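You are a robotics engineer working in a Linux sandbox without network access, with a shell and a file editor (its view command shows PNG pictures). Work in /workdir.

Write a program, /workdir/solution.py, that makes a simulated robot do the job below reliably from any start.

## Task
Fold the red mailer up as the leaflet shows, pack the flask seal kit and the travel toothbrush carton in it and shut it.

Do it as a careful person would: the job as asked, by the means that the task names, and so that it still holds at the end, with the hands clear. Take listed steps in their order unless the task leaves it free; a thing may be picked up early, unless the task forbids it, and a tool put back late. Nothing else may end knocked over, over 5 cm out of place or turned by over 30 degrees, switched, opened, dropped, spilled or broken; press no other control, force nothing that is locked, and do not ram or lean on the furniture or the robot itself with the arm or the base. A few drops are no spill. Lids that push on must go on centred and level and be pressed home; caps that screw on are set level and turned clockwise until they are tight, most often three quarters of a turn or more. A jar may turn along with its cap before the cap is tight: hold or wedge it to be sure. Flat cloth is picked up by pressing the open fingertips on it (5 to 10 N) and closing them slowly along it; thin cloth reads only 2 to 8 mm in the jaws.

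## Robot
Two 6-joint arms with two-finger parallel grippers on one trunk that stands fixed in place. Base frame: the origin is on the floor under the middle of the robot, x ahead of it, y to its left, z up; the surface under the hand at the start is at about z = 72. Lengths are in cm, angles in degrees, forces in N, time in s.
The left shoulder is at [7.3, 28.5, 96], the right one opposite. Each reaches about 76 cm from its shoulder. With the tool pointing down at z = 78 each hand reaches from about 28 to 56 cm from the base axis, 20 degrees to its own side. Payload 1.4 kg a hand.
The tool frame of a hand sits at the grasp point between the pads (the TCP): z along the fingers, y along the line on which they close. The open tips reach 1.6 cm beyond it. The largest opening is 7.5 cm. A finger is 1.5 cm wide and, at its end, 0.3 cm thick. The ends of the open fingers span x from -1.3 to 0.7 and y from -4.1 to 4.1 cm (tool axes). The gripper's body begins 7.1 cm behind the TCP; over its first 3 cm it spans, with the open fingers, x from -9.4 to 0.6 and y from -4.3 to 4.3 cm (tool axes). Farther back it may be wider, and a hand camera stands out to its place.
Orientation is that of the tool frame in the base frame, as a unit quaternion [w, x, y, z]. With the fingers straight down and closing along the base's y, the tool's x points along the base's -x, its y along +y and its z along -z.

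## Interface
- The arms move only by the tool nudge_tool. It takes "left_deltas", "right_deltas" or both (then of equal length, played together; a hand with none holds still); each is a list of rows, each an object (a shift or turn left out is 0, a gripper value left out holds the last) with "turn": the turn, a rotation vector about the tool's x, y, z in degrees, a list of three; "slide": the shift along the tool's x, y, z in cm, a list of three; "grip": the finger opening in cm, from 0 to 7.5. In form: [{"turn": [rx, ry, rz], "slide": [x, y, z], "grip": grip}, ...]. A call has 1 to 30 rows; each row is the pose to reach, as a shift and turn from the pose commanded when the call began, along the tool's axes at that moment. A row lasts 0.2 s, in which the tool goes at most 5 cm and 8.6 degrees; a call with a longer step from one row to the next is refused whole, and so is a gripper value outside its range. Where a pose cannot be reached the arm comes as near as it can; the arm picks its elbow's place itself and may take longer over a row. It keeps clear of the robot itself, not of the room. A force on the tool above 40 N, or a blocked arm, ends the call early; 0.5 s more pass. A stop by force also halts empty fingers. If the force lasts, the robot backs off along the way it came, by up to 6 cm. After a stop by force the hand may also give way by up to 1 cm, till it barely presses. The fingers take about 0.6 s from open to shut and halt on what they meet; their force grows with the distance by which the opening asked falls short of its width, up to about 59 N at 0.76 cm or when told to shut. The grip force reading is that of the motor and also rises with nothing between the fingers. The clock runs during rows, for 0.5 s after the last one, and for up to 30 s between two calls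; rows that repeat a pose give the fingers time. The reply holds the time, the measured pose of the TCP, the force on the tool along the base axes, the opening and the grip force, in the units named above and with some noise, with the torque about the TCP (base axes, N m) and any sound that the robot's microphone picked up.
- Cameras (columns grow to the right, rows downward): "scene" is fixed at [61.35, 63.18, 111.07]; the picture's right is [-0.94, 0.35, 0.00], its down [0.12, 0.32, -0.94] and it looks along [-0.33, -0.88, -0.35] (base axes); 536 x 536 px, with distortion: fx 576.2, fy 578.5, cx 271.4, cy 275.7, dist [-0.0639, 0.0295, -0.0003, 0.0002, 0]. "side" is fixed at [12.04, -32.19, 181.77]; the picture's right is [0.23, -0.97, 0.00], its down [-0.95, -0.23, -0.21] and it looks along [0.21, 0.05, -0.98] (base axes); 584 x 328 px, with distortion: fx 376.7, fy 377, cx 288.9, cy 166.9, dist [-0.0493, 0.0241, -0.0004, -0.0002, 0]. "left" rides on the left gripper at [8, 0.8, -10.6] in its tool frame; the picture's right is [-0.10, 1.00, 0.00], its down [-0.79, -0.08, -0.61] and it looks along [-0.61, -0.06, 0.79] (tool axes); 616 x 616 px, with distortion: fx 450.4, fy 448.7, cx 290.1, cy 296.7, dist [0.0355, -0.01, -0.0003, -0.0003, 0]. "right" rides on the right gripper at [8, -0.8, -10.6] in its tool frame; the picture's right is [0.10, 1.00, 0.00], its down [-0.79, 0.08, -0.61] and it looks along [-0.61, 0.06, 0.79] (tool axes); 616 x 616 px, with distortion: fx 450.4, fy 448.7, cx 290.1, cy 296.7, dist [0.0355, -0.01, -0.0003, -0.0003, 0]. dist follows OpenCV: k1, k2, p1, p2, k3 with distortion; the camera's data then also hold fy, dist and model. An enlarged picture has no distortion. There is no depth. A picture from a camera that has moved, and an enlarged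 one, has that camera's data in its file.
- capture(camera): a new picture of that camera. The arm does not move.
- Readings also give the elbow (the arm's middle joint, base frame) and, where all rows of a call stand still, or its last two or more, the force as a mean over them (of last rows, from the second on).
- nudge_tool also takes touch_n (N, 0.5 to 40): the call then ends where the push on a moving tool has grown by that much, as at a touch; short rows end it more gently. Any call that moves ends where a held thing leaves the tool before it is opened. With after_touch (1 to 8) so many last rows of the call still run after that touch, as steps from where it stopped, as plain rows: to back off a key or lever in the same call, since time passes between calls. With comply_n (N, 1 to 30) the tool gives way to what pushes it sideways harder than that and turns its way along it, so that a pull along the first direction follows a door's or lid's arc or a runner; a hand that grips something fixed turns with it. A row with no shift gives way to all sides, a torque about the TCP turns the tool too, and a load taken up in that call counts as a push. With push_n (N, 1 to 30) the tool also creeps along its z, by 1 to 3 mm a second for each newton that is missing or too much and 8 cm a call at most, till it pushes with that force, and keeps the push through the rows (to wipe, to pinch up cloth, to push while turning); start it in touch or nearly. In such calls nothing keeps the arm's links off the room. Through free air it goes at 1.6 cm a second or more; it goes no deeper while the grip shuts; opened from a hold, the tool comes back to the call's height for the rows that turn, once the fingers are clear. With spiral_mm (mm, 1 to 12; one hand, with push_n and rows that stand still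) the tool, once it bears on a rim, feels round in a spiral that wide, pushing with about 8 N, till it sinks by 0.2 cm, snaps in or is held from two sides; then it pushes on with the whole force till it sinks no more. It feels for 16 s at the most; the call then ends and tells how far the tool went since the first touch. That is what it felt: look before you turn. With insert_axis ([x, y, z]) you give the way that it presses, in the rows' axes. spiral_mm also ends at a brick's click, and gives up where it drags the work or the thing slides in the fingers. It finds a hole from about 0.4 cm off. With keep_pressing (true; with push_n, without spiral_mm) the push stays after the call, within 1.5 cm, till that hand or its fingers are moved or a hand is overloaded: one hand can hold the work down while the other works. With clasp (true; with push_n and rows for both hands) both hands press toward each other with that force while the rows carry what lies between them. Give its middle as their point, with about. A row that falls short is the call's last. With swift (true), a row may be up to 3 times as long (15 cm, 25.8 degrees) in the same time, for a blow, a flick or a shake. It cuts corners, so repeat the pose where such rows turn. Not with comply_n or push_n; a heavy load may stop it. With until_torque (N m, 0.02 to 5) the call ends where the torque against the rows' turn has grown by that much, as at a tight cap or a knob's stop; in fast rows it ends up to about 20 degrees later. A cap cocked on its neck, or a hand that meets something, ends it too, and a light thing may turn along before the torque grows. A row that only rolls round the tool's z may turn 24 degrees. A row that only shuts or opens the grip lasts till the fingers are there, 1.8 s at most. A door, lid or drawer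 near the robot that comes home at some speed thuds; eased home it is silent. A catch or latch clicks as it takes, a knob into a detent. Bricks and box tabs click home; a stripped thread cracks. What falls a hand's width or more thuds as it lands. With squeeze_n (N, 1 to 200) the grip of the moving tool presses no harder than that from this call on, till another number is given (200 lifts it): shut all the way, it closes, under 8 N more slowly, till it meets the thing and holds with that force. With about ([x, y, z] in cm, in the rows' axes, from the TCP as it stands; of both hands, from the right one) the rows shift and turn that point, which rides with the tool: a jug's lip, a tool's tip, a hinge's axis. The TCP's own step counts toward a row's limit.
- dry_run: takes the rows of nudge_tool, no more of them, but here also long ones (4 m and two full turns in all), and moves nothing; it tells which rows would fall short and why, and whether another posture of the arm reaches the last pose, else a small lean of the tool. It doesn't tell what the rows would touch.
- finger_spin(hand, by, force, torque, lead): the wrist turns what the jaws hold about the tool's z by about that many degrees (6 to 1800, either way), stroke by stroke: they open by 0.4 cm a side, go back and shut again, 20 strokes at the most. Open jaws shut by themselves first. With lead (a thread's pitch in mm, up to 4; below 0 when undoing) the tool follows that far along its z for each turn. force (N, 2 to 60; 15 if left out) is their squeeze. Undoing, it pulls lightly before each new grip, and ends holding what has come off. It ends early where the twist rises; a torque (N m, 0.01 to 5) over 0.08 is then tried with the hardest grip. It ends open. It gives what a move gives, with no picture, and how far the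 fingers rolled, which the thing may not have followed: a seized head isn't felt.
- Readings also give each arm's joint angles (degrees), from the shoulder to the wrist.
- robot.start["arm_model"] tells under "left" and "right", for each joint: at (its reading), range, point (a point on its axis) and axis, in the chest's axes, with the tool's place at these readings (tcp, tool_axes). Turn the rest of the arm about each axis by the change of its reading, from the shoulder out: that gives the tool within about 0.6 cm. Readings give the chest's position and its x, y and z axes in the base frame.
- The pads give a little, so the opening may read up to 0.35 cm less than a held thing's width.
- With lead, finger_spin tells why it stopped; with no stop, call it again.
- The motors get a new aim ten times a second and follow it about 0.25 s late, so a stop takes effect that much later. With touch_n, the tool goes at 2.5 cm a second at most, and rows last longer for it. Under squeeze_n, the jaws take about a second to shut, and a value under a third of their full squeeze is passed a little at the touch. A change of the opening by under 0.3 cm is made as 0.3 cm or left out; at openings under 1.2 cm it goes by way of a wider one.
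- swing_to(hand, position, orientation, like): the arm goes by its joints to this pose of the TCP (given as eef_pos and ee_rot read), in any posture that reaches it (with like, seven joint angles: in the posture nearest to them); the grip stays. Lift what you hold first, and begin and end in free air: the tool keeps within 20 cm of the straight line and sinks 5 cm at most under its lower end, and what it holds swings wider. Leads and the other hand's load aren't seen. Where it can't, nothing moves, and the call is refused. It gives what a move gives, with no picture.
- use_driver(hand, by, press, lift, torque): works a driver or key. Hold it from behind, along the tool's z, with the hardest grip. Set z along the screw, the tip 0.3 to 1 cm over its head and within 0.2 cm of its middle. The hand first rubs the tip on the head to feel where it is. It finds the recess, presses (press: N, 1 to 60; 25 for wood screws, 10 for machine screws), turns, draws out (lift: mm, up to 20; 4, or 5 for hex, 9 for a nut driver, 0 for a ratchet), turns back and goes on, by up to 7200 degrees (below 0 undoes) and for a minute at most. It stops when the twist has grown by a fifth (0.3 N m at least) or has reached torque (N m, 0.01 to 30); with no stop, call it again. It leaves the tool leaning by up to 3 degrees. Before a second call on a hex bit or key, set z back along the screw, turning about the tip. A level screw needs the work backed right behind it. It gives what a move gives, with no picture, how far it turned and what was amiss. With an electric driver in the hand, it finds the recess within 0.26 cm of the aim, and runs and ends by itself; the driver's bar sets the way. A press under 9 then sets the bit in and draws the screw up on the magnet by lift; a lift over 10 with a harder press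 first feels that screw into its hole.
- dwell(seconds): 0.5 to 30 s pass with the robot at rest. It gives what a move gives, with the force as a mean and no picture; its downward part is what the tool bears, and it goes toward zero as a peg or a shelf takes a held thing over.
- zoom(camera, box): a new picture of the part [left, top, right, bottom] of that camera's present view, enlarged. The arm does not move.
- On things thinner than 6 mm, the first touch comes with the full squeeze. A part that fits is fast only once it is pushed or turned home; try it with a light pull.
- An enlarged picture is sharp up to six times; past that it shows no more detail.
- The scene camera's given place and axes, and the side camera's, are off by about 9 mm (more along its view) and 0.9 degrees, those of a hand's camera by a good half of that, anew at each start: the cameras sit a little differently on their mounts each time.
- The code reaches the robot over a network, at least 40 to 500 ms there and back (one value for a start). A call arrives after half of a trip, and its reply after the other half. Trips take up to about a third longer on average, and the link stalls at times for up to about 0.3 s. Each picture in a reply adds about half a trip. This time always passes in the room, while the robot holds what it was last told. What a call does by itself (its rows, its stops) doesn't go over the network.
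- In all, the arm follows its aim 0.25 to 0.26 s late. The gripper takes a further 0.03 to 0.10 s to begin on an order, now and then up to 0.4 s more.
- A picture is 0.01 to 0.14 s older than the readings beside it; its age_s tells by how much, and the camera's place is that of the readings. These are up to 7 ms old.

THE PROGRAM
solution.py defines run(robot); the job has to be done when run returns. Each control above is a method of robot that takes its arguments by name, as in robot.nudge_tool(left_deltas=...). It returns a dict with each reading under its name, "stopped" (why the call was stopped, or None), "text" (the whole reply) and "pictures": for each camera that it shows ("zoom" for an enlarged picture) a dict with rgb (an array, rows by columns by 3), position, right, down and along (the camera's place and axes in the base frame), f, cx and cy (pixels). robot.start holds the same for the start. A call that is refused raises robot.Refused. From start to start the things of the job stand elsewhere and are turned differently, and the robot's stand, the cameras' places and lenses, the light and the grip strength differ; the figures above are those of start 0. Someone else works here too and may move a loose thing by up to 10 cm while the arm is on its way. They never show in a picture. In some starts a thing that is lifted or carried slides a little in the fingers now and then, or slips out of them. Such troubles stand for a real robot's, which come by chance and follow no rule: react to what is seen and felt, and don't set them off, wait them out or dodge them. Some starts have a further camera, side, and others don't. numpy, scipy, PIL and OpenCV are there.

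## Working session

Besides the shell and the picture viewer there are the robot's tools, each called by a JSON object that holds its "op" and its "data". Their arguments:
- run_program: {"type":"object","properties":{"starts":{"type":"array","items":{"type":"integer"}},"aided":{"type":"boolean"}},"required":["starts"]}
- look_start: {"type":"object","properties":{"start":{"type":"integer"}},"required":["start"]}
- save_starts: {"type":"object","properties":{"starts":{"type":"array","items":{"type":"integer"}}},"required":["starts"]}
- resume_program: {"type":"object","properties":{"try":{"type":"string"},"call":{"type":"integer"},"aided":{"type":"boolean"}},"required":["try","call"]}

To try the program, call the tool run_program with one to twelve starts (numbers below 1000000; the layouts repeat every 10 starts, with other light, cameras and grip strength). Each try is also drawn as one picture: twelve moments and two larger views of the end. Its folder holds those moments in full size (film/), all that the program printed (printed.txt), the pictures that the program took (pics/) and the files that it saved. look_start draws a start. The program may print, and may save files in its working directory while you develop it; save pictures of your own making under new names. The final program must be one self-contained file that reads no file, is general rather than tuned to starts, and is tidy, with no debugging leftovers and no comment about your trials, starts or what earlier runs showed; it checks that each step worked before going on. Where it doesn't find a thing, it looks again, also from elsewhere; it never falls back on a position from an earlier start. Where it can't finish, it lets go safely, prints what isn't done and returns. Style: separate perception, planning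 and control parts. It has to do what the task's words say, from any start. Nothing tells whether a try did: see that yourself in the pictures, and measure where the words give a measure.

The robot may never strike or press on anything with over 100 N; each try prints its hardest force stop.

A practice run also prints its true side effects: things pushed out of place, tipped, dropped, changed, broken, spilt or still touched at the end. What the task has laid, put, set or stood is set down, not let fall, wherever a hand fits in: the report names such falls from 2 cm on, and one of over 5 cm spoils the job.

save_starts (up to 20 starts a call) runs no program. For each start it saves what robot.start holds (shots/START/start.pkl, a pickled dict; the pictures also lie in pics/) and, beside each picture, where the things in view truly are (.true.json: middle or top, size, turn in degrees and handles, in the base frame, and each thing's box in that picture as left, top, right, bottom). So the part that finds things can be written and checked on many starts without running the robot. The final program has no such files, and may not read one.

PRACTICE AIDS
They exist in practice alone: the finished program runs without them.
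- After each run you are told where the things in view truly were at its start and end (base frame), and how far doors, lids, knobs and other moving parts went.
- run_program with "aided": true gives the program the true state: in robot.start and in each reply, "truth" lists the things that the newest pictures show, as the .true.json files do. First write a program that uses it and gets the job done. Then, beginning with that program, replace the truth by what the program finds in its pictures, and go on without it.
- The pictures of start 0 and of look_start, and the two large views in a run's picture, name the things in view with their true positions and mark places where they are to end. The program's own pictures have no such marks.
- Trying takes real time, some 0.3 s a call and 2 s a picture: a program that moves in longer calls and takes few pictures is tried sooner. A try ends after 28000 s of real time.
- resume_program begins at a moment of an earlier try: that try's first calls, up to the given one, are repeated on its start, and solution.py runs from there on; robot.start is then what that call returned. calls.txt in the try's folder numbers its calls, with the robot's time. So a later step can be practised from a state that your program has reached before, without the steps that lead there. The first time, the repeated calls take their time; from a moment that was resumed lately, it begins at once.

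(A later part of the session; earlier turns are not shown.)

```bash
cd /workdir; wc -l src/* dev/*; cat src/j_job.py
```

```text
   117 src/a_geom.py
   207 src/b_robot.py
   105 src/c_box.py
   394 src/d_see.py
   102 src/e_plan.py
   151 src/f_rig.py
   286 src/g_moves.py
   128 src/h_look.py
    99 src/i_skills.py
   454 src/j_job.py
    11 dev/a1.py
    29 dev/a2.py
     9 dev/a3.py
    18 dev/a4.py
     8 dev/base0.py
    20 dev/cam.py
    24 dev/e1.py
    30 dev/e10.py
    10 dev/e11.py
    14 dev/e12.py
    28 dev/e13.py
    32 dev/e14.py
    10 dev/e15.py
     7 dev/e16.py
    25 dev/e17.py
    53 dev/e18.py
    17 dev/e19.py
    14 dev/e2.py
    16 dev/e20.py
     8 dev/e21.py
    18 dev/e3.py
    17 dev/e4.py
    20 dev/e5.py
    11 dev/e6.py
    25 dev/e7.py
    19 dev/e8.py
    11 dev/e9.py
    10 dev/ed.py
    19 dev/geo.py
     2 dev/l2
     2 dev/l3
     3 dev/lg
    73 dev/lib_body.py
    92 dev/lib_box.py
   148 dev/lib_exp.py
    72 dev/lib_fit0.py
   126 dev/lib_geom.py
     3 dev/mk
     2 dev/mk.sh
     2 dev/mk2.sh
    36 dev/mock.py
    33 dev/mock2.py
    15 dev/rect.py
     9 dev/rl.py
     5 dev/s4.py
    22 dev/t_chk.py
    28 dev/t_dp.py
    21 dev/t_dp2.py
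     5 dev/t_env.py
    48 dev/t_look.py
    20 dev/t_see.py
    33 dev/tools.py
     9 dev/v.py
     7 dev/vl.py
    37 dev/x_pic.py
    57 dev/x_shim.py
    29 dev/y_drag.py
    30 dev/y_ears.py
    36 dev/y_items.py
    86 dev/y_lid.py
    70 dev/y_side.py
    93 dev/y_walls.py
   110 dev/z_dev.py
  3940 total


# ===========================================================================
# The job
# ===========================================================================

Station = namedtuple('Station', 'place slack')
SIDEWAYS = Station((43, 9, 178), (2.0, 3.0, 5.0))
FACING = Station((41, 0, -90), (1.2, 2.5, 4.0))

# How far the hand leans outward behind a wall that is bent by 45, 110, 135 and 160 degrees.
FRONT_LEANS, BACK_LEANS = (50, 45, 45, 45), (58, 43, 25, 10)

# Postures of the hand (lean outward, lean backward, bearing of the camera) by how far a panel is bent.
EAR_POSTURES = {
    'back': {-5: (36, -6, -180), 20: (40, 0, -168), 45: (46, 0, -156), 70: (46, -6, -153), 140: (46, -30, -153)},
    'front': {-5: (26, -28, -125), 20: (34, -30, -125), 45: (48, -24, -125), 70: (55, -16, -125), 140: (55, 5, -125)}}
SIDE_POSTURES = {45: (50, -10, -90), 90: (35, -12, -90), 135: (15, -15, -90), 175: (0, -15, -90)}
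WING_POSTURES = {0: (60, 0, -125), 30: (60, 3, -118), 60: (60, -10, -120), 120: (60, -30, -120), 150: (52, -48, -132)}


class Job:
    """The steps of the leaflet; each is looked over, and done again if need be."""

    def __init__(self, robot, rig=Rig, eyes=Lookout):
        self.room = Room()
        self.rig = rig(robot, self.room)
        self.eyes = eyes(self.rig)
        self.latched, self.packed = set(), []

    @property
    def box(self):
        return self.room.mailer

    def expect(self, **angles):
        self.room.mailer = self.box.bent(**angles)

    def until(self, done, action, tries=3, **doubts):
        """Do something, then look, until it is done; `doubts` name the creases that it may leave anywhere."""
        reason = 'it would not stay'
        for attempt in range(tries):
            if done():
                return
            try:
                action(attempt)
            except Trouble as trouble:
                reason = str(trouble)
                back_off(self.rig)
            self.eyes.mailer(**doubts)
        if not done():
            raise Trouble(reason)

    def steps(self):
        return [('finding the things', self.eyes.survey), ('making room', self.make_room),
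                ('raising the front and back walls', self.raise_walls), ('folding the ears in', self.fold_ears),
                ('rolling the side walls over', self.roll_sides), ('packing', self.pack),
                ('bending the wings and the tuck flap', self.bend_lid), ('shutting the lid', self.shut)]

    # --- carrying the two articles ---

    def _pick_up(self, article, item, goals):
        """Returns the arm that has the item and the pose for it at the goal; None if the item was not there."""
        rig, room = self.rig, self.room
        del room.items[article]
        width = item.size[1]
        _, arm, grasp, goal = plan_carry(room, rig.arms, item.pose, item_grasps(item), goals(item), width + 1.2)
        room.items[article] = item
        T, arm.point = item.pose @ grasp, TIP
        rig.park(rig.other(arm))
        rig.go(arm, shifted(T, (item.size[2] + 2.2) * UP), min(FULL_OPEN, width + 3))
        lead = rig.settle(arm, shifted(T, (item.size[2] + 0.5) * UP), 0.2, 2)
        if not self.eyes.still_there(arm, article):
            rig.move(arm, shifted(arm.aim, 3 * UP))
            return None
        rig.move(arm, shifted(T, lead), hold=1, speed=6)
        rig.move(arm, Step(arm.aim, 0.0), hold=6, squeeze_n=12)
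        if abs(arm.opening - width) > 0.6:
            back_off(rig)
            return None
        del room.items[article]
        held = inv(item.pose) @ arm.pose
        arm.load = apply(inv(held), np.outer(np.linspace(-1, 1, 5), (item.size[0] / 2 - 1.2, 0, 0)))
        return arm, goal @ held, Item(goal, item.size)

    def _carry(self, article, item, goals, height):
        """Take an item to one of its goals, coming down on it from that height; returns it as it was set down."""
        rig = self.rig
        taken = self._pick_up(article, item, goals)
        if taken is None:
            return None
        arm, T, item = taken
        width = arm.opening
        rig.move(arm, shifted(arm.aim, 2.5 * UP), speed=8)
        rig.go(arm, shifted(T, (height + 1.5) * UP), speed=12)
        lead = rig.settle(arm, shifted(T, height * UP), 0.2, 2)
        kept = arm.opening > width - 0.6
        if kept:
            rig.move(arm, shifted(T, lead - 0.1 * UP), hold=1, speed=5)
        rig.move(arm, Step(arm.aim, width + 1.1), hold=2, squeeze_n=200)
        arm.load = NO_LOAD
        rig.move(arm, shifted(T, (height + 3) * UP))
        return item if kept else None

    def make_room(self):
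        for article in (KIT, CARTON):
            for _ in range(4):
                item = self.eyes.item(article)
                if is_aside(item, self.box):
                    break
                item = self._carry(article, item, lambda item: parking_places(self.room, item), 0.7)
                if item:
                    self.room.items[article] = item
                    break
        self.eyes.mailer()

    # --- moving the mailer ---

    def _at(self, station):
        x, y, yaw = station.place
        return (np.abs([self.box.x - x, self.box.y - y, wrap(self.box.yaw - yaw)]) < station.slack).all()

    def _drag(self, _):
        rig = self.rig
        way, strokes = plan_drag(self.room, rig.arms, SIDEWAYS.place)

        def outside(arm, box, T, out, up):
            return shifted(T, out * box.pose[:3, :3] @ strokes[arm][0].outward + up * UP)

        for arm in rig.arms:
            rig.park(arm)
        for arm, (_, poses) in strokes.items():
            arm.point = TIP
            rig.go(arm, outside(arm, way[0], poses[0], 1.5, 3), 0.0)
        rig.play({arm: [outside(arm, way[0], poses[0], 1.5, 0.5),
                        Step(outside(arm, way[0], poses[0], 1.5, 0), None, -1.5 * UP)]
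                  for arm, (_, poses) in strokes.items()}, hold=1, speed=6)
        paths = {}
        for arm, (_, poses) in strokes.items():
            points = apply(poses, TIP)
            ahead = unit(np.gradient(points, axis=0) * (1, 1, 0) + 1e-6)
            ahead[0] = 0
            across = unit(apply(strokes[rig.other(arm)][1], TIP) - points)
            paths[arm] = [Step(T, None, push) for T, push in zip(poses, 2 * across + 1.5 * ahead - UP)]
        rig.play(paths, speed=6, hold=2)
        self.room.mailer = way[-1]
        rig.play({arm: [shifted(arm.aim, (apply(arm.aim, TIP) - apply(arm.pose, TIP)) * (1, 1, 0))]
                  for arm in strokes}, speed=4, hold=2)
        rig.play({arm: [Step(outside(arm, way[-1], arm.pose, 1.1, 0), None, (0, 0, 0)),
                        outside(arm, way[-1], arm.pose, 1.6, 4)] for arm in strokes})

    def _turn(self, _):
        rig = self.rig
        arm, grasp, poses = plan_turn(self.room, rig.arms, FACING.place)
        rig.park(rig.other(arm))
        grip_card(rig, arm, poses[0] @ grasp, 14)
        held = inv(poses[0]) @ arm.aim
        rig.move(arm, *shifted(poses @ held, 0.4 * UP), speed=8, turn=24)
        rig.settle(arm, poses[-1] @ held, 0.2, 1)
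        self.room.mailer = self.box.at(*poses[-1][:2, 3], bearing(*poses[-1][:2, 0]))
        release_card(rig, arm)

    def face_robot(self):
        self.until(lambda: self._at(FACING), self._turn, 4)

    # --- leaflet 2: front and back walls ---

    def _loosen(self, attempt):
        """Give both creases enough of a set for a fingertip to get under the front wall and under the lid."""
        rig, worker, holder = self.rig, self.rig.left, self.rig.right
        flank = Flank(self.box, 1)
        front = Crease(flank, (2.7, -5.15), (0, -1), 0)
        hold_down(rig, holder, flank, (10, 30, 0), (0, 8.5, CARD))
        pry(rig, worker, Crease(flank, (0, 5.15), (0, -1), 0), 15.8, 44 + 6 * attempt)
        self.expect(base=10, back=10)
        scoop(rig, worker, front, 6.3, 0.2)
        let_go(rig, holder)
        hold_down(rig, holder, flank, (10, 35, 0), (2.7, 1.0, CARD))
        self.expect(front=25)
        sweep(rig, worker, front, 5.2, FRONT_LEANS, 15, 58)
        spring_back(rig, worker, front, 5.2, FRONT_LEANS, 58)
        let_go(rig, holder)

    def _raise_back(self, attempt):
        rig, worker, holder = self.rig, self.rig.right, self.rig.left
        hold_down(rig, holder, Flank(self.box, 1), (0, -52, 0), (0, 0, CARD), 5.15 * sind(self.box.angles['base']))
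        self.expect(base=0)
        crease, worker.point = Crease(Flank(self.eyes.held_mailer(worker, back=4), 1), (0, 5.15), (0, 1), 0), TIP
        rig.go(worker, crease.rest(55, 26, 2), 0.0)
        lead = rig.settle(worker, crease.rest(55, 23, 0.5), 0.2, 1)
        rig.move(worker, *[shifted(crease.rest(55, r, w), lead) for r, w in ((21.5, 0.4), (19, 0.7))], speed=5, hold=1)
        way = ((15, 19), (30, 18.5), (43, 18), (55, 17), (63, 15), (68, 13), (72, 9), (72, 6.3))
        rig.move(worker, *[Step(crease.behind(55, a, r), None, 25 / r * crease.radial(a + 90)) for a, r in way], speed=8)
        sweep(rig, worker, crease, 6.0, BACK_LEANS, 72, 135)
        sweep(rig, worker, crease, 6.0, BACK_LEANS, 135, 137, 6.0, -UP)
        self.expect(back=132)
        rig.move(holder, Step(holder.aim, None, (0, 0, 0)),
                 *[shifted(holder.aim, up * UP - away * crease.out) for away, up in ((0.5, 1), (6, 5), (19, 6))])
        sweep(rig, worker, crease, 6.0, BACK_LEANS, 137, 163, 6.0, -UP)
        rig.wait(25)
        self.expect(back=90)
        spring_back(rig, worker, crease, 6.0, BACK_LEANS, 163)

    def _raise_front(self, attempt):
        rig, worker, holder = self.rig, self.rig.left, self.rig.right
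        hold_down(rig, holder, Flank(self.box, 1), (35, -6, 0), (5, 2.6, CARD))
        crease = Crease(Flank(self.eyes.held_mailer(worker), 1), (2.7, -5.15), (0, -1), 0)
        scoop(rig, worker, crease, 6.3, 0.4)
        self.expect(front=81)
        sweep(rig, worker, crease, 5.2, FRONT_LEANS, 15, 143)
        rig.wait(25)
        spring_back(rig, worker, crease, 5.2, FRONT_LEANS, 143)
        let_go(rig, holder, 5)

    def raise_walls(self):
        def bent(name):
            return self.box.angles[name]

        self.until(lambda: self._at(SIDEWAYS), self._drag, 5)
        self.until(lambda: bent('back') > 4 and bent('front') > 12, self._loosen, base=8, back=8, front=12)
        self.until(lambda: bent('back') > 70, self._raise_back, base=2, back=10, back_earL=6, back_earR=6)
        self.until(lambda: bent('front') > 70, self._raise_front, front=10, front_earL=4, front_earR=4)

    # --- leaflet 3: ears ---

    def _fold_ear(self, side, wall, attempt):
        rig, worker, holder = self.rig, self.rig.on_side(side), self.rig.on_side(-side)
        hold_down(rig, holder, Flank(self.box, -side), (25, -25, -90), (3, 0.2 if wall == 'back' else -1.7, CARD))
        box = self.eyes.held_mailer(worker)
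        flank = Flank(box, side)
        ear = wall + '_ear' + flank.letter
        start = min(box.angles[ear] - 5 * attempt, 60)

        def at(angle, force, off):
            leaning = np.interp(angle, (95, 140), (86, 66)) if force else box.angles[wall]
            leaning = np.interp(angle - start, (0, 15), (box.angles[wall], leaning))
            return pushing(box.bent(**{ear: angle, wall: leaning}), ear, (12.7 * side, 9.3 if wall == 'back' else -9.3),
                           flank.axes(*between(angle, EAR_POSTURES[wall])), force, off)

        fold_in(rig, worker, flank, at, start, 146 if wall == 'back' else 137, 2.4)
        self.expect(**{ear: 83, wall: 65})
        let_go(rig, holder, 6)

    def fold_ears(self):
        for side, letter in ((1, 'R'), (-1, 'L')):
            for wall in ('back', 'front'):
                ear = wall + '_ear' + letter
                self.face_robot()
                self.until(lambda: self.box.angles[ear] > 65, partial(self._fold_ear, side, wall), **{ear: 12, wall: 10})

    # --- leaflet 4 and 5: side walls ---

    def _hold_front(self, holder):
        """Grip the front wall; returns a function for the holder's step that leans the wall and presses it down."""
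        box = self.box
        grip_card(self.rig, holder, box.pose @ wall_grasp(box, -4.6 * holder.side, -35 * holder.side,
                                                          90 + 90 * holder.side), 30)
        held = inv(box.frames()['front']) @ holder.aim
        return lambda lean, force: Step(box.bent(front=lean).frames()['front'] @ held, None, -force * UP)

    def _push_back_wall(self, arm, top):
        """Bring the back wall forward by a wing of the lid; returns the steps that let it go again."""
        box, flank = self.box, Flank(self.box, -arm.side)

        def at(angle, force=0.0, off=0.0):
            return pushing(box.bent(back=angle), 'wing' + flank.letter, (11.5 * flank.side, 16.8),
                           flank.axes(60, -15, -160), force, off)

        start, arm.point = box.angles['back'] - 2, TIP
        self.rig.go(arm, shifted(at(start, 0, 1.2).pose, flank.vector(4, 0, 1)), 0.0)
        self.rig.move(arm, at(start, 0, 1.2), *[at(a, 1) for a in np.linspace(start, top, 4)], speed=7, hold=2)
        return at(77), shifted(at(77).pose, flank.vector(5, 0, 1))

    def _roll_side(self, side, attempt):
        rig, worker, holder = self.rig, self.rig.on_side(side), self.rig.on_side(-side)
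        first, clicks = not self.latched, rig.clicks
        rig.park(worker)
        holding = self._hold_front(holder)
        rig.move(holder, holding(self.box.angles['front'], 6), holding(86, 12), speed=5, hold=2)
        if first:
            self.expect(front=86)
            rig.move(worker, *self._push_back_wall(worker, 94))
            self.expect(back=84)

        flank, worker.point = Flank(self.box, side), TIP
        outer, top, inner = (name + flank.letter for name in ('outer', 'top', 'inner'))
        crease = Crease(flank, (9.84, -2.4), (1, 0), -90, -10)
        rig.go(worker, crease.rest(50, 15.5, 2), 0.0)
        lead = rig.settle(worker, crease.rest(50, 14.8, 0.5), 0.2, 1)
        tipped = shifted(turn_about(flank.point(-23, 0, 0), flank.vector(0, -side, 0), 3), 0.6 * UP)
        rig.move(holder, holding(84, 0), tipped @ holding(82, 0).pose, speed=5, hold=2)
        rig.move(worker, *[shifted(crease.rest(50, r, 0.3), lead) for r in (13.5, 10.6)], speed=5, hold=1)
        rig.move(holder, holding(84, 3), holding(87, 12), speed=5, hold=2)
        self.expect(**{outer: 5, top: 3, inner: 3})
        box = self.eyes.glance(**{outer: 4})
        flank = Flank(box, side)

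        def rolling(angle):
            beyond = max(angle - 90, 0)
            bent = box.bent(**{outer: min(angle, 90), top: 0.65 * beyond, inner: 0.35 * beyond})
            R, opening = flank.axes(*between(angle, SIDE_POSTURES)), np.interp(angle, (140, 178), (0, 2.5))
            return pushing(bent, inner, (20.2 * side, -2.4), R, np.interp(angle, (80, 100), (1.5, 3.3)), 0, opening,
                           pad_point(R, opening, flank.vector(-1, 0, 0)))

        def over(u, height, opening, force, lean=0):
            return Step(flank.tip((lean, -15, -90), (u, -2.4, height)), opening, -force * UP)

        rig.move(worker, *map(rolling, np.linspace(15, 178, 17)), speed=6, hold=2)
        reached, aimed = (flank.outward(apply(T, TIP)) - worker.opening / 2 for T in (worker.pose, worker.aim))
        span = float(np.clip(9.0 - reached, 2.0, 5.5))
        rig.move(worker, over(aimed + span / 2, 7.3, span, 3), hold=2, speed=4)
        rig.move(worker, over(aimed + span / 2, 6.6, None, 20), hold=8, speed=4)
        rig.move(worker, over(aimed + span / 2, 6.8, None, 3, -10), over(aimed + 3.7, 6.8, 7.4, 3, -10), hold=1, speed=5)
        rig.move(worker, over(9.65, 5, 7.4, 3), over(9.65, 3.5, 6, 3), over(9.65, 2, 3.6, 3), speed=5, hold=2)
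        rig.move(worker, over(9.5, 2.2, 0, -1), hold=8, squeeze_n=30)
        self.expect(**{outer: 90, top: 92, inner: 87})
        rig.move(worker, over(9.5, 1.8, None, 12), hold=2, speed=3)
        rig.move(worker, over(9.5, 1.8, 3.0, 0), hold=3, squeeze_n=200)

        T = flank.tip((0, -15, -90), (9.4, -1.5, 6.7))
        rig.move(worker, over(9.5, 8.5, None, 0), Step(shifted(T, 1.5 * UP), 0), hold=3)
        lead = rig.settle(worker, shifted(T, 0.7 * UP), 0.1, 2)
        for force in (12, 20, 28):
            rig.move(worker, Step(shifted(T, lead), None, -force * UP), hold=2)
            if force > 12 and rig.clicks > clicks:
                break
        let_go(rig, worker, 2)
        release_card(rig, holder)
        self.expect(front=88, back=88, **{'front_ear' + flank.letter: 89, 'back_ear' + flank.letter: 89})
        if rig.clicks > clicks:
            self.latched.add(side)

    def roll_sides(self):
        for side, letter in ((-1, 'L'), (1, 'R')):
            self.face_robot()
            self.until(lambda: side in self.latched, partial(self._roll_side, side), 1,
                       **{'outer' + letter: 3, 'front': 4, 'back': 4})

    # --- packing ---

    def _put_in(self, article, yaws, _):
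        floor = CARD + sum(item.size[2] for item in self.packed)

        def goals(item):
            return [self.box.pose @ pose(rot(UP, yaw), (0, v, floor + item.size[2] / 2))
                    for v in (0.1, -0.4) for yaw in yaws]

        item = self._carry(article, self.eyes.item(article), goals, 7.3 - floor)
        if item:
            self.packed.append(item)

    def pack(self):
        for count, (article, yaws) in enumerate(((KIT, (90, -90)), (CARTON, (0, 180)))):
            self.face_robot()
            self.until(lambda: len(self.packed) > count, partial(self._put_in, article, yaws), 5)

    # --- leaflet 6: wings and tuck flap ---

    def _fold_wing(self, side, attempt):
        rig, worker, holder = self.rig, self.rig.on_side(side), self.rig.on_side(-side)
        rig.park(worker)
        rig.move(holder, self._hold_front(holder)(self.box.angles['front'], 12), hold=1)
        box, flank = self.box, Flank(self.box, side)
        wing = 'wing' + flank.letter

        def at(angle, force, off):
            return pushing(box.bent(**{wing: angle, 'lid': box.angles['lid'] + 5 * cosd(angle) * (force > 0)}), wing,
                           (12.5 * side, 16.8), flank.axes(*between(angle, WING_POSTURES)), force, off)

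        fold_in(rig, worker, flank, at, max(box.angles[wing] - 10, 0), 148 + 6 * attempt, 3.4)
        self.expect(**{wing: 88})
        release_card(rig, holder)

    def _bend_flap(self, attempt):
        rig, worker, holder = self.rig, self.rig.left, self.rig.right
        rig.park(worker)
        rig.move(holder, self._hold_front(holder)(self.box.angles['front'], 12), hold=1)
        box = self.box
        grip_card(rig, worker, box.pose @ face_grasp(box, 'flap', (-3.5, 23.6), -45, 180), 40)
        held = inv(box.frames()['flap']) @ worker.aim

        def at(angle):
            return box.bent(flap=angle, lid=box.angles['lid'] - 4).frames()['flap'] @ held

        rig.move(worker, *map(at, np.linspace(box.angles['flap'], 76, 7)[1:]), speed=6, hold=3)
        rig.wait(5)
        rig.move(worker, *map(at, (65, 55, 45)), speed=6)
        self.expect(flap=41)
        release_card(rig, worker)
        release_card(rig, holder)

    def bend_lid(self):
        for side, wing in ((1, 'wingR'), (-1, 'wingL')):
            self.face_robot()
            self.until(lambda: self.box.angles[wing] > 80, partial(self._fold_wing, side), lid=3, **{wing: 10})
        self.face_robot()
        self.until(lambda: self.box.angles['flap'] > 28, self._bend_flap, lid=3, flap=12)

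    # --- leaflet 7: lid ---

    def _close(self, attempt):
        rig, worker, holder = self.rig, self.rig.left, self.rig.right
        hold_down(rig, holder, Flank(self.box, 1), (35, -10, -90), (9.6, 0.5, 6.55))
        box, worker.point = self.box, TIP
        flank, lid, flap = Flank(box, -1), box.angles['lid'], box.angles['flap']

        def axes(pitch):
            return rot(flank.vector(-1, 0, 0), pitch) @ flank.axes(22, 0, 0)

        def tucking(angle, force, off=0.0):
            R = axes(lid + np.interp(angle, (40, 116), (15, 0)))
            return pushing(box.bent(flap=angle), 'flap', (-2, 25.3), R, force, off, 5.0,
                           pad_point(R, 5.0, flank.vector(0, -1, 0)))

        def lowering(angle):
            bent = box.bent(flap=116, lid=angle)
            frames = bent.frames()
            return Step(astride(bent, axes(angle - 8), 3.8, -2), 3.8,
                        5.5 * frames['flap'][:3, 2] + 2.9 * frames['lid'][:3, 2])

        def pressing(angle, pitch, force=3.0, off=0.0):
            R = axes(pitch)
            return pushing(box.bent(lid=angle), 'lid', (-2, 19.3), R, force, off, 3.8,
                           pad_point(R, 3.8, flank.vector(0, 1, 0)))

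        rig.go(worker, tucking(flap - 5, 0, 3.5).pose, 5.0)
        rig.settle(worker, tucking(flap - 5, 0, 0.8).pose, 0.15, 1)
        rig.move(worker, *[tucking(a, 4) for a in np.linspace(flap, 112, 7)], speed=5, hold=2)
        lead = rig.track(worker, map(lowering, np.linspace(lid + 8, 63, 8)), speed=5)
        rig.track(worker, [pressing(*p) for p in ((64, 47), (66, 38), (70, 28), (75, 20), (82, 12), (89, 8))],
                  0.7 * lead, speed=4)
        rig.move(worker, pressing(90, 8, 14), hold=2)
        rig.wait(5)
        rig.move(worker, pressing(90, 8, 0), pressing(90, 8, 0, 6))
        self.expect(lid=91, flap=88, wingL=89, wingR=89)
        let_go(rig, holder, 3)

    def shut(self):
        self.face_robot()
        self.until(lambda: self.box.angles['lid'] > 85, self._close, lid=15, flap=15)
        for arm in self.rig.arms:
            self.rig.park(arm)


def run(robot):
    job = Job(robot)
    steps = job.steps()
    for i, (_, step) in enumerate(steps):
        try:
            step()
        except Trouble as trouble:
            back_off(job.rig)
            print('Stopped because %s. Not done: %s.' % (trouble, ', '.join(name for name, _ in steps[i:])))
            return
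    print('The mailer is folded, packed and shut.')
```

```bash
cd /workdir; cat src/i_skills.py; cat src/g_moves.py
```

```text
def hold_down(rig, arm, flank, posture, place, rise=0.0):
    """Press the mailer to the table with the shut fingers, at a place that may have risen off it."""
    T = flank.rest(posture, place)
    arm.point = TIP
    rig.park(rig.other(arm))
    rig.go(arm, shifted(T, (rise + 2.5) * UP), 0.0)
    lead = rig.settle(arm, shifted(T, (rise + 0.6) * UP), 0.15, 2)
    if rise:
        rig.move(arm, Step(shifted(T, lead + rise * UP), None, -5 * UP), hold=1)
    rig.move(arm, Step(shifted(T, lead), None, -20 * UP), hold=1)


def let_go(rig, arm, way=0.5):
    """Stop pressing, lift the fingers, and draw them back."""
    up = shifted(arm.aim, 2 * UP)
    rig.move(arm, Step(arm.aim, None, (0, 0, 0)), up, shifted(up, -way * up[:3, 2]))


def grip_card(rig, arm, T, squeeze):
    """Take a panel by its faces."""
    arm.point = TIP
    rig.go(arm, shifted(T, -4.5 * T[:3, 2]), 3.8)
    rig.settle(arm, T, 0.2, 1)
    rig.move(arm, Step(arm.aim, 0.0), hold=4, squeeze_n=squeeze)
    if not 0.08 < arm.opening < 0.8:
        raise Trouble('the fingers have missed the card')


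def release_card(rig, arm):
    rig.move(arm, Step(arm.aim, None, (0, 0, 0)), hold=1)
    rig.move(arm, Step(arm.aim, 3.5), hold=2, squeeze_n=200)
    rig.move(arm, shifted(arm.aim, -5 * arm.aim[:3, 2]))


def back_off(rig):
    """Let go of whatever the hands touch, and draw them out along their fingers."""
    for arm in rig.arms:
        arm.load = NO_LOAD
        if rig.room.clearance(arm, arm.pose, arm.opening) < 2:
            grip = arm.opening + 1.5 if arm.opening > 0.08 else None
            for step in (Step(arm.pose, grip, (0, 0, 0)), shifted(arm.pose, 1.5 * UP - 6 * arm.pose[:3, 2])):
                try:
                    rig.move(arm, step, hold=2, speed=6, squeeze_n=200)
                except Trouble:
                    continue


def pry(rig, arm, crease, lever, top):
    """Push on an edge that lies flat, toward a crease, and lift it by friction so that the crease takes a set."""
    opening, force = 2.5, 10.0
    arm.point = crease.pad(opening)

    def at(angle, radius):
        return crease.rest(9, radius * cosd(angle), radius * sind(angle), opening)

    rig.go(arm, shifted(at(0, lever + 1.8), 2.5 * UP), opening)
    lead = rig.settle(arm, shifted(at(0, lever + 1.6), 0.6 * UP), 0.15, 2)
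    rig.move(arm, Step(shifted(at(0, lever + 1.5), lead), None, -2 * UP),
             Step(at(0, lever), None, -force * crease.out - 2 * UP), hold=2, speed=4)
    rig.move(arm, *[Step(at(a, lever), None, 1.5 * crease.radial(a + 90) - force * crease.radial(a))
                    for a in np.linspace(0, top, 16)[1:]], speed=4.5, hold=1)
    reached, _ = crease.polar(apply(arm.pose, arm.point))
    rig.move(arm, Step(at(reached, lever + 2.2), None, (0, 0, 0)), speed=5)


def scoop(rig, arm, crease, lever, height):
    """Slide the shut fingers under a panel's raised edge."""
    arm.point = TIP
    rig.go(arm, crease.rest(50, lever + 2.2, 2), 0.0)
    lead = rig.settle(arm, crease.rest(50, lever + 1, 0.5), 0.2, 1)
    rig.move(arm, *[shifted(crease.rest(50, r, height), lead) for r in (lever, lever - 1.5)], speed=5, hold=1)


def sweep(rig, arm, crease, radius, leans, start, end, force=4.5, way=None):
    """Lead a wall from behind, from one angle to another, pushing square to it or the given way."""
    angles = np.linspace(start, end, int(abs(end - start) / 11) + 2)
    rig.move(arm, *[Step(crease.behind(np.interp(a, (45, 110, 135, 160), leans), a, radius), None,
                         force * (crease.radial(a + 90) if way is None else way)) for a in angles],
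             speed=6 if force else 8, hold=2 if force else 0)


def spring_back(rig, arm, crease, radius, leans, top):
    """Let a wall that was bent well past its place come back, and leave it."""
    sweep(rig, arm, crease, radius, leans, top - 10, 0.5 * top, 0)
    rig.move(arm, shifted(arm.aim, 3 * crease.out + UP))


def fold_in(rig, arm, flank, at, start, top, force):
    """Bend an ear or a wing from outside; `at(angle, force, off)` gives the fingertip's step."""
    arm.point = TIP
    T = at(start, 0, 1.1).pose
    rig.go(arm, shifted(T, flank.vector(3.2, 0, 0.8)), 0.0)
    rig.settle(arm, T, 0.2, 1)
    rig.move(arm, *[at(a, force, 0) for a in np.linspace(start, top, 14)], speed=6, hold=2)
    rig.wait(8)
    rig.move(arm, *[at(a, 0, 0) for a in np.linspace(top, 62, 6)[1:]], speed=8)
    rig.move(arm, shifted(arm.aim, flank.vector(3, 0, 1)))


GAZE = np.array([-0.36, 0.0, 0.933])


def gazing(arm, R, target, distance):
    """Poses with axes R from which the camera has the target in the clear part of its picture, above the fingers."""
    return placed(R, arm.mount[:3, 3] + distance * GAZE, target)


def plan_view(room, arm, other, target, distance, source):
    """An easy pose from which the hand's camera sees the target, from about the direction `source`."""
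    R = np.array([hand(x, y, camera) for x in range(-60, 31, 15) for y in range(-60, 61, 15)
                  for camera in range(0, 360, 30)])
    T = np.concatenate([gazing(arm, R, target, distance * k) for k in (1.0, 0.85)])
    off = np.degrees(np.arccos(np.clip(-(T[:, :3, :3] @ GAZE) @ unit(source), -1, 1)))
    travel = np.abs(arm.kin.solve(T) - arm.q) @ JOINT_REACH
    cost = off + 0.04 * travel + 2 * np.maximum(18 - arm.margin(T), 0) + np.repeat((0, 8), len(R))
    best = np.argsort(cost)[:150]
    usable = (arm.margin(T[best]) > 6) & (room.clearance(arm, T[best], FULL_OPEN, other) > 3)
    if not usable.any():
        raise Trouble('the %s hand finds no place to look from' % arm.name)
    return T[best[usable][0]]


def plan_sightings(room, arm, other, count, seed):
    """Poses that show the flat blank to the hand's camera, and that between them tell the most about the arm."""
    rng, box = np.random.default_rng(seed), room.mailer
    rim = np.concatenate([RIMS[name][0] for name in PANELS])[::4]
    rim = apply(box.pose, rim[(np.abs(rim[:, 0]) > 10.5) | (np.abs(rim[:, 1] - 5.3) > 16.5)])
    T = np.array([gazing(arm, hand(rng.uniform(-50, 15), arm.side * rng.uniform(-15, 58), rng.uniform(0, 360)),
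                         apply(box.pose, (rng.uniform(-12, 12), rng.uniform(-8, 18), 0)), rng.uniform(23, 36))
                  for _ in range(1500)])
    seen = apply(inv(arm.camera(T)), rim)
    across, down = np.moveaxis(seen[..., :2] / np.maximum(seen[..., 2:], 1), -1, 0)
    clear = (np.abs(across) < 0.55) & (down > -0.58) & (down < np.where(np.abs(across) < 0.2, 0.3, -0.15))
    T = T[(clear.mean(1) > 0.25) & (arm.margin(T) > 10)]
    T = T[room.clearance(arm, T, FULL_OPEN, other) > 5.5]
    if len(T) < count:
        raise Trouble('the %s hand cannot get a view of the blank' % arm.name)

    q = arm.kin.solve(T)
    cameras = [e.true_pose(q) @ arm.mount @ e.mount
               for e in (Errors(arm.kin, v) for v in np.vstack([0 * Errors.SPREAD, 0.1 * np.diag(Errors.SPREAD)]))]
    J = np.stack([np.hstack([(C - cameras[0])[:, :3, 3] / 0.006, rotvec((C @ inv(cameras[0]))[:, :3, :3]) / 0.012])
                  for C in cameras[1:]], -1)
    gains, known, chosen = J.swapaxes(1, 2) @ J, np.eye(J.shape[-1]), []
    for _ in range(count):
        worth = np.linalg.slogdet(known + gains)[1]
        worth[chosen] = 0
        chosen.append(int(worth.argmax()))
        known += gains[chosen[-1]]
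    tour, last = [], arm.q
    while chosen:
        tour.append(min(chosen, key=lambda i: np.abs(q[i] - last) @ JOINT_REACH))
        chosen.remove(tour[-1])
        last = q[tour[-1]]
    return T[tour]


class Flank:
    """The mailer's frame for work on its right (+1) or left (-1) side: u runs outward on that side."""

    def __init__(self, box, side):
        self.pose, self.side = box.pose, side
        self.letter = 'R' if side > 0 else 'L'

    def vector(self, u, v, w):
        return self.pose[:3, :3] @ (self.side * u, v, w)

    def point(self, u, v, w):
        return self.pose[:3, 3] + self.vector(u, v, w)

    def outward(self, point):
        return (point - self.pose[:3, 3]) @ self.vector(1, 0, 0)

    def axes(self, lean_u, lean_v, camera):
        return self.pose[:3, :3] @ hand(self.side * lean_u, lean_v, 90 + self.side * (camera - 90))

    def tip(self, posture, place, point=TIP):
        return placed(self.axes(*posture), point, self.point(*place))

    def rest(self, posture, place, opening=0.0, point=TIP):
        return resting(self.axes(*posture), opening, point, self.point(*place))


def pad_point(R, opening, outward):
    """The end of the pad of the finger that lies toward `outward`."""
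    return TIP + (0, np.sign(R[:, 1] @ outward) * opening / 2, 0)


def easy_axes(arm, point):
    """Fingers down, the camera toward the arm's shoulder, and the wrist leant that way as far as the reach needs."""
    back = arm.kin.point[0, :2] - point[:2]
    lean = np.interp(np.linalg.norm(back), (45, 64), (0, 32)) * unit(back)
    return hand(*lean, bearing(*back))


Nook = namedtuple('Nook', 'place outward')


def _nook_pairs():
    """Inner corners of the blank's outline that face each other, so that two fingertips can hold it between them."""
    pairs = []
    for s in (1, -1):
        front = Nook(np.array([-14.85 * s, -5.9, 0]), unit((-s, -1, 0)))
        back = Nook(np.array([14.85 * s, 5.9, 0]), unit((s, 1, 0)))
        flap = Nook(np.array([8.9 * s, 21.45, 0]), unit((s, 0.75, 0)))
        notch = Nook(np.array([0, -11.05, 0]), unit((0, -1, 0)))
        for pair in ((front, back), (front, flap), (notch, flap)):
            pairs += [pair, pair[::-1]]
    return pairs


NOOK_PAIRS = _nook_pairs()


def plan_drag(room, arms, goal):
    """Two fingertips in nooks of the flat blank take it toward the goal, as far as they can in one stroke.

    Returns the blank's poses and, for each arm, its nook and its poses.
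    """
    box = room.mailer
    shift, turn = np.subtract(goal[:2], (box.x, box.y)), wrap(goal[2] - box.yaw)
    count = int(max(np.linalg.norm(shift) / 1.5, abs(turn) / 4)) + 2
    way = [box.at(*((box.x, box.y) + min(1.0, 1.8 * s) * shift), box.yaw + s * turn)
           for s in np.linspace(0, 1, count)]
    options = []
    for nooks in NOOK_PAIRS:
        strokes, ease = {}, np.full(count, 25.0)
        for arm, nook in zip(arms, nooks):
            points = np.array([apply(b.pose, nook.place) for b in way])
            poses = np.array([resting(easy_axes(arm, p), 0.0, TIP, p) for p in points])
            strokes[arm] = nook, poses
            ease = np.minimum(ease, np.where(points[:, 0] > room.table_x + 1, arm.margin(poses), 0))
        ease = np.minimum(ease, 1.5 * arms_gap(*[arm.balls(strokes[arm][1], 0.0) for arm in arms]))
        reached = count if ease.min() > 8 else int((ease > 8).argmin())
        if reached > 1:
            options.append((reached, ease[:reached].min(),
                            {arm: (nook, poses[:reached]) for arm, (nook, poses) in strokes.items()}))
    if not options:
        raise Trouble('the blank lies where the two hands cannot take hold of it')
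    reached, _, strokes = max(options, key=lambda option: option[:2])
    return way[:reached], strokes


def item_grasps(item):
    """Tool poses, in the item's frame, that take it across its width."""
    return [resting(hand(lean, tilt, camera), item.size[1], TIP, (0, 0, 0.35 - item.size[2] / 2))
            for camera in (0, 180) for lean in (0, -15, 15, -30, 30) for tilt in (0, -8, 8)]


def is_aside(item, box):
    """Whether an item lies clear of all the folding."""
    ends = apply(item.pose, np.outer((-0.5, 0.5), item.size * (1, 0, 0)))
    return (np.abs(ends[:, 1]).min() - item.size[1] / 2 > 38
            and np.linalg.norm(ends[:, :2] - (box.x, box.y), axis=1).min() - item.size[1] / 2 > 28)


def parking_places(room, item):
    """Free places for an item at its end of the table; `room` is without that item."""
    side = 1 if item.pose[1, 3] > room.mailer.y else -1
    places = [Item(shifted(on_table(x, side * y, yaw), item.size[2] / 2 * UP), item.size)
              for y in (42, 45, 49) for x in (42, 49, 36) for yaw in (0, 180)]
    return [place.pose for place in places
            if is_aside(place, room.mailer) and place.pose[0, 3] - item.size[0] / 2 > room.table_x
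            and all(gap(place.pose, other.pose)[0] > 12 for other in room.items.values())]


def plan_carry(room, arms, start, grasps, goals, opening):
    """The arm, grasp and goal with which a thing is moved most easily; `room` is without that thing."""
    options = []
    for arm in arms:
        for grasp in grasps:
            T = np.array([start] + list(goals)) @ grasp
            ease = np.minimum(arm.margin(T), arm.margin(shifted(T, 5 * UP))).clip(max=25)
            ease = np.minimum(ease, 30 * room.clearance(arm, T, opening, skip=['table']))
            upright = 0.1 * np.degrees(np.arccos(-grasp[2, 2]))
            options += [(min(ease[0], e) - upright - 0.3 * i, arm, grasp, goals[i]) for i, e in enumerate(ease[1:])]
    return max(options, key=lambda option: option[0])


class Crease:
    """A point on a crease that lies on the table, and the way in which its panel sticks out from there."""

    def __init__(self, flank, place, out, camera, tilt=0.0):
        self.origin, self.out = flank.point(*place, CARD / 2), flank.vector(*out, 0)
        self.along = flank.vector(abs(out[1]), abs(out[0]), 0)
        self._axes = lambda lean: flank.axes(*(lean * np.array(out) + tilt * np.abs(out[::-1])), camera)

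    def radial(self, angle):
        return cosd(angle) * self.out + sind(angle) * UP

    def point(self, angle, radius, behind=0.0):
        return self.origin + radius * self.radial(angle) - behind * self.radial(angle + 90)

    def polar(self, point):
        d = point - self.origin
        return bearing(d @ self.out, d[2]), np.hypot(d @ self.out, d[2])

    def tip(self, lean, out, up):
        return placed(self._axes(lean), TIP, self.origin + out * self.out + (up - CARD / 2) * UP)

    def rest(self, lean, out, up, opening=0.0):
        """Like tip, but `up` is the height of the lowest fingertip and `out` that of the outer finger's pad."""
        R = self._axes(lean)
        return resting(R, opening, self.pad(opening), self.origin + out * self.out + (up - CARD / 2) * UP)

    def pad(self, opening):
        return TIP + (0, np.sign(self._axes(0)[:, 1] @ self.out) * opening / 2, 0)

    def behind(self, lean, angle, radius, offset=0.5):
        """The shut fingers' tip against the outside of the panel."""
        return placed(self._axes(lean), TIP, self.point(angle, radius, offset))


def against(box, panel, spot, R, opening=0.0, point=TIP):
    """The pose with axes R that has `point` over a spot of a panel and that finger just touching its outside."""
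    F = box.frames()[panel]
    T = placed(R, point, apply(F, (*spot, 0)))
    P, radii = apply(inv(F) @ T, finger_centres(opening)), BALL_RADII[:FINGERS]
    normals, offsets = HULLS[panel]
    beside = np.maximum((P[:, :2] @ normals.T - offsets).max(1), 0)
    over = (beside < radii) & (finger_centres(opening)[:, 1] * point[1] >= 0)
    return shifted(T, -(P[over, 2] + np.sqrt(radii[over] ** 2 - beside[over] ** 2)).max() * F[:3, 2])


def pushing(box, panel, spot, R, force=0.0, off=0.0, opening=0.0, point=TIP):
    """The step in which a fingertip pushes on the outside of a panel, or stands `off` from it."""
    normal = box.frames()[panel][:3, 2]
    return Step(shifted(against(box, panel, spot, R, opening, point), -off * normal), opening, force * normal)


def between(x, table):
    """The row of a table {x: values} at x."""
    return [np.interp(x, list(table), column) for column in np.transpose(list(table.values()))]


def face_grasp(box, panel, spot, lean, camera):
    """The pose, in the mailer's frame, that takes a panel by its faces from beyond its far edge."""
    F = panel_frames(box.angles)[panel]
    R = F[:3, :3] @ rot((1, 0, 0), -90 * np.sign(spot[1])) @ hand(lean, 0, camera)
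    return placed(R, TIP, apply(F, (*spot, CARD / 2)))


def wall_grasp(box, u, lean, camera):
    return face_grasp(box, 'front', (u, -8.85), lean, camera)


def astride(box, R, opening, u):
    """The pose with axes R that has one fingertip on the lid and the other on the tuck flap."""
    frames, across = box.frames(), box.pose[:3, 0]
    tips = finger_centres(opening)[BALL_DEPTH[:FINGERS] > 1] @ R.T
    ahead = (tips - tips.mean(0)) @ R[:, 1] * (R[:, 1] @ box.pose[:3, 1]) < 0
    faces = [(frames['flap'], tips[ahead]), (frames['lid'], tips[~ahead])]
    offsets = [F[:3, 2] @ F[:3, 3] - (finger @ F[:3, 2]).max() - 0.17 for F, finger in faces]
    offsets.append(u + across @ (box.pose[:3, 3] - R @ TIP))
    return pose(R, np.linalg.solve([F[:3, 2] for F, _ in faces] + [across], offsets))


def plan_turn(room, arms, goal):
    """One hand on the front wall takes the mailer toward the goal, as far as it can.

    Returns the arm, its grasp in the mailer's frame, and the mailer's poses.
    """
    box, end = room.mailer, on_table(*goal)
    count = int(max(gap(box.pose, end)[0] / 2.5, gap(box.pose, end)[1] / 8)) + 2
    poses = np.array([blend(box.pose, end, s) for s in np.linspace(0, 1, count)])
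    options = []
    for arm, u, lean, camera in itertools.product(arms, (-6, -3.5, 3.5, 6), (-30, -15, 0, 15, 30), (0, 180)):
        grasp = wall_grasp(box, u, lean, camera)
        ease = arm.margin(poses @ grasp).clip(max=25)
        if ease[:2].min() < 6:
            continue
        centres = arm.balls(poses @ grasp, 3.0)
        own = box.gaps(apply(box.pose @ inv(poses), centres))
        gaps = [g for name, g in own.items() if not name.startswith('front')]
        gaps += [g for name, g in room.gaps(centres).items() if name not in own]
        ease = np.minimum(ease, 12 * (np.min(gaps, 0) - BALL_RADII).min(-1))
        reached = count if ease.min() > 6 else int((ease > 6).argmin())
        if reached > 1:
            options.append((reached, ease[:reached].min() - 0.1 * abs(lean) - 0.3 * abs(u), arm, grasp))
    if not options:
        raise Trouble('the mailer stands where no hand can take hold of it')
    reached, _, arm, grasp = max(options, key=lambda option: option[:2])
    return arm, grasp, poses[:reached]
```

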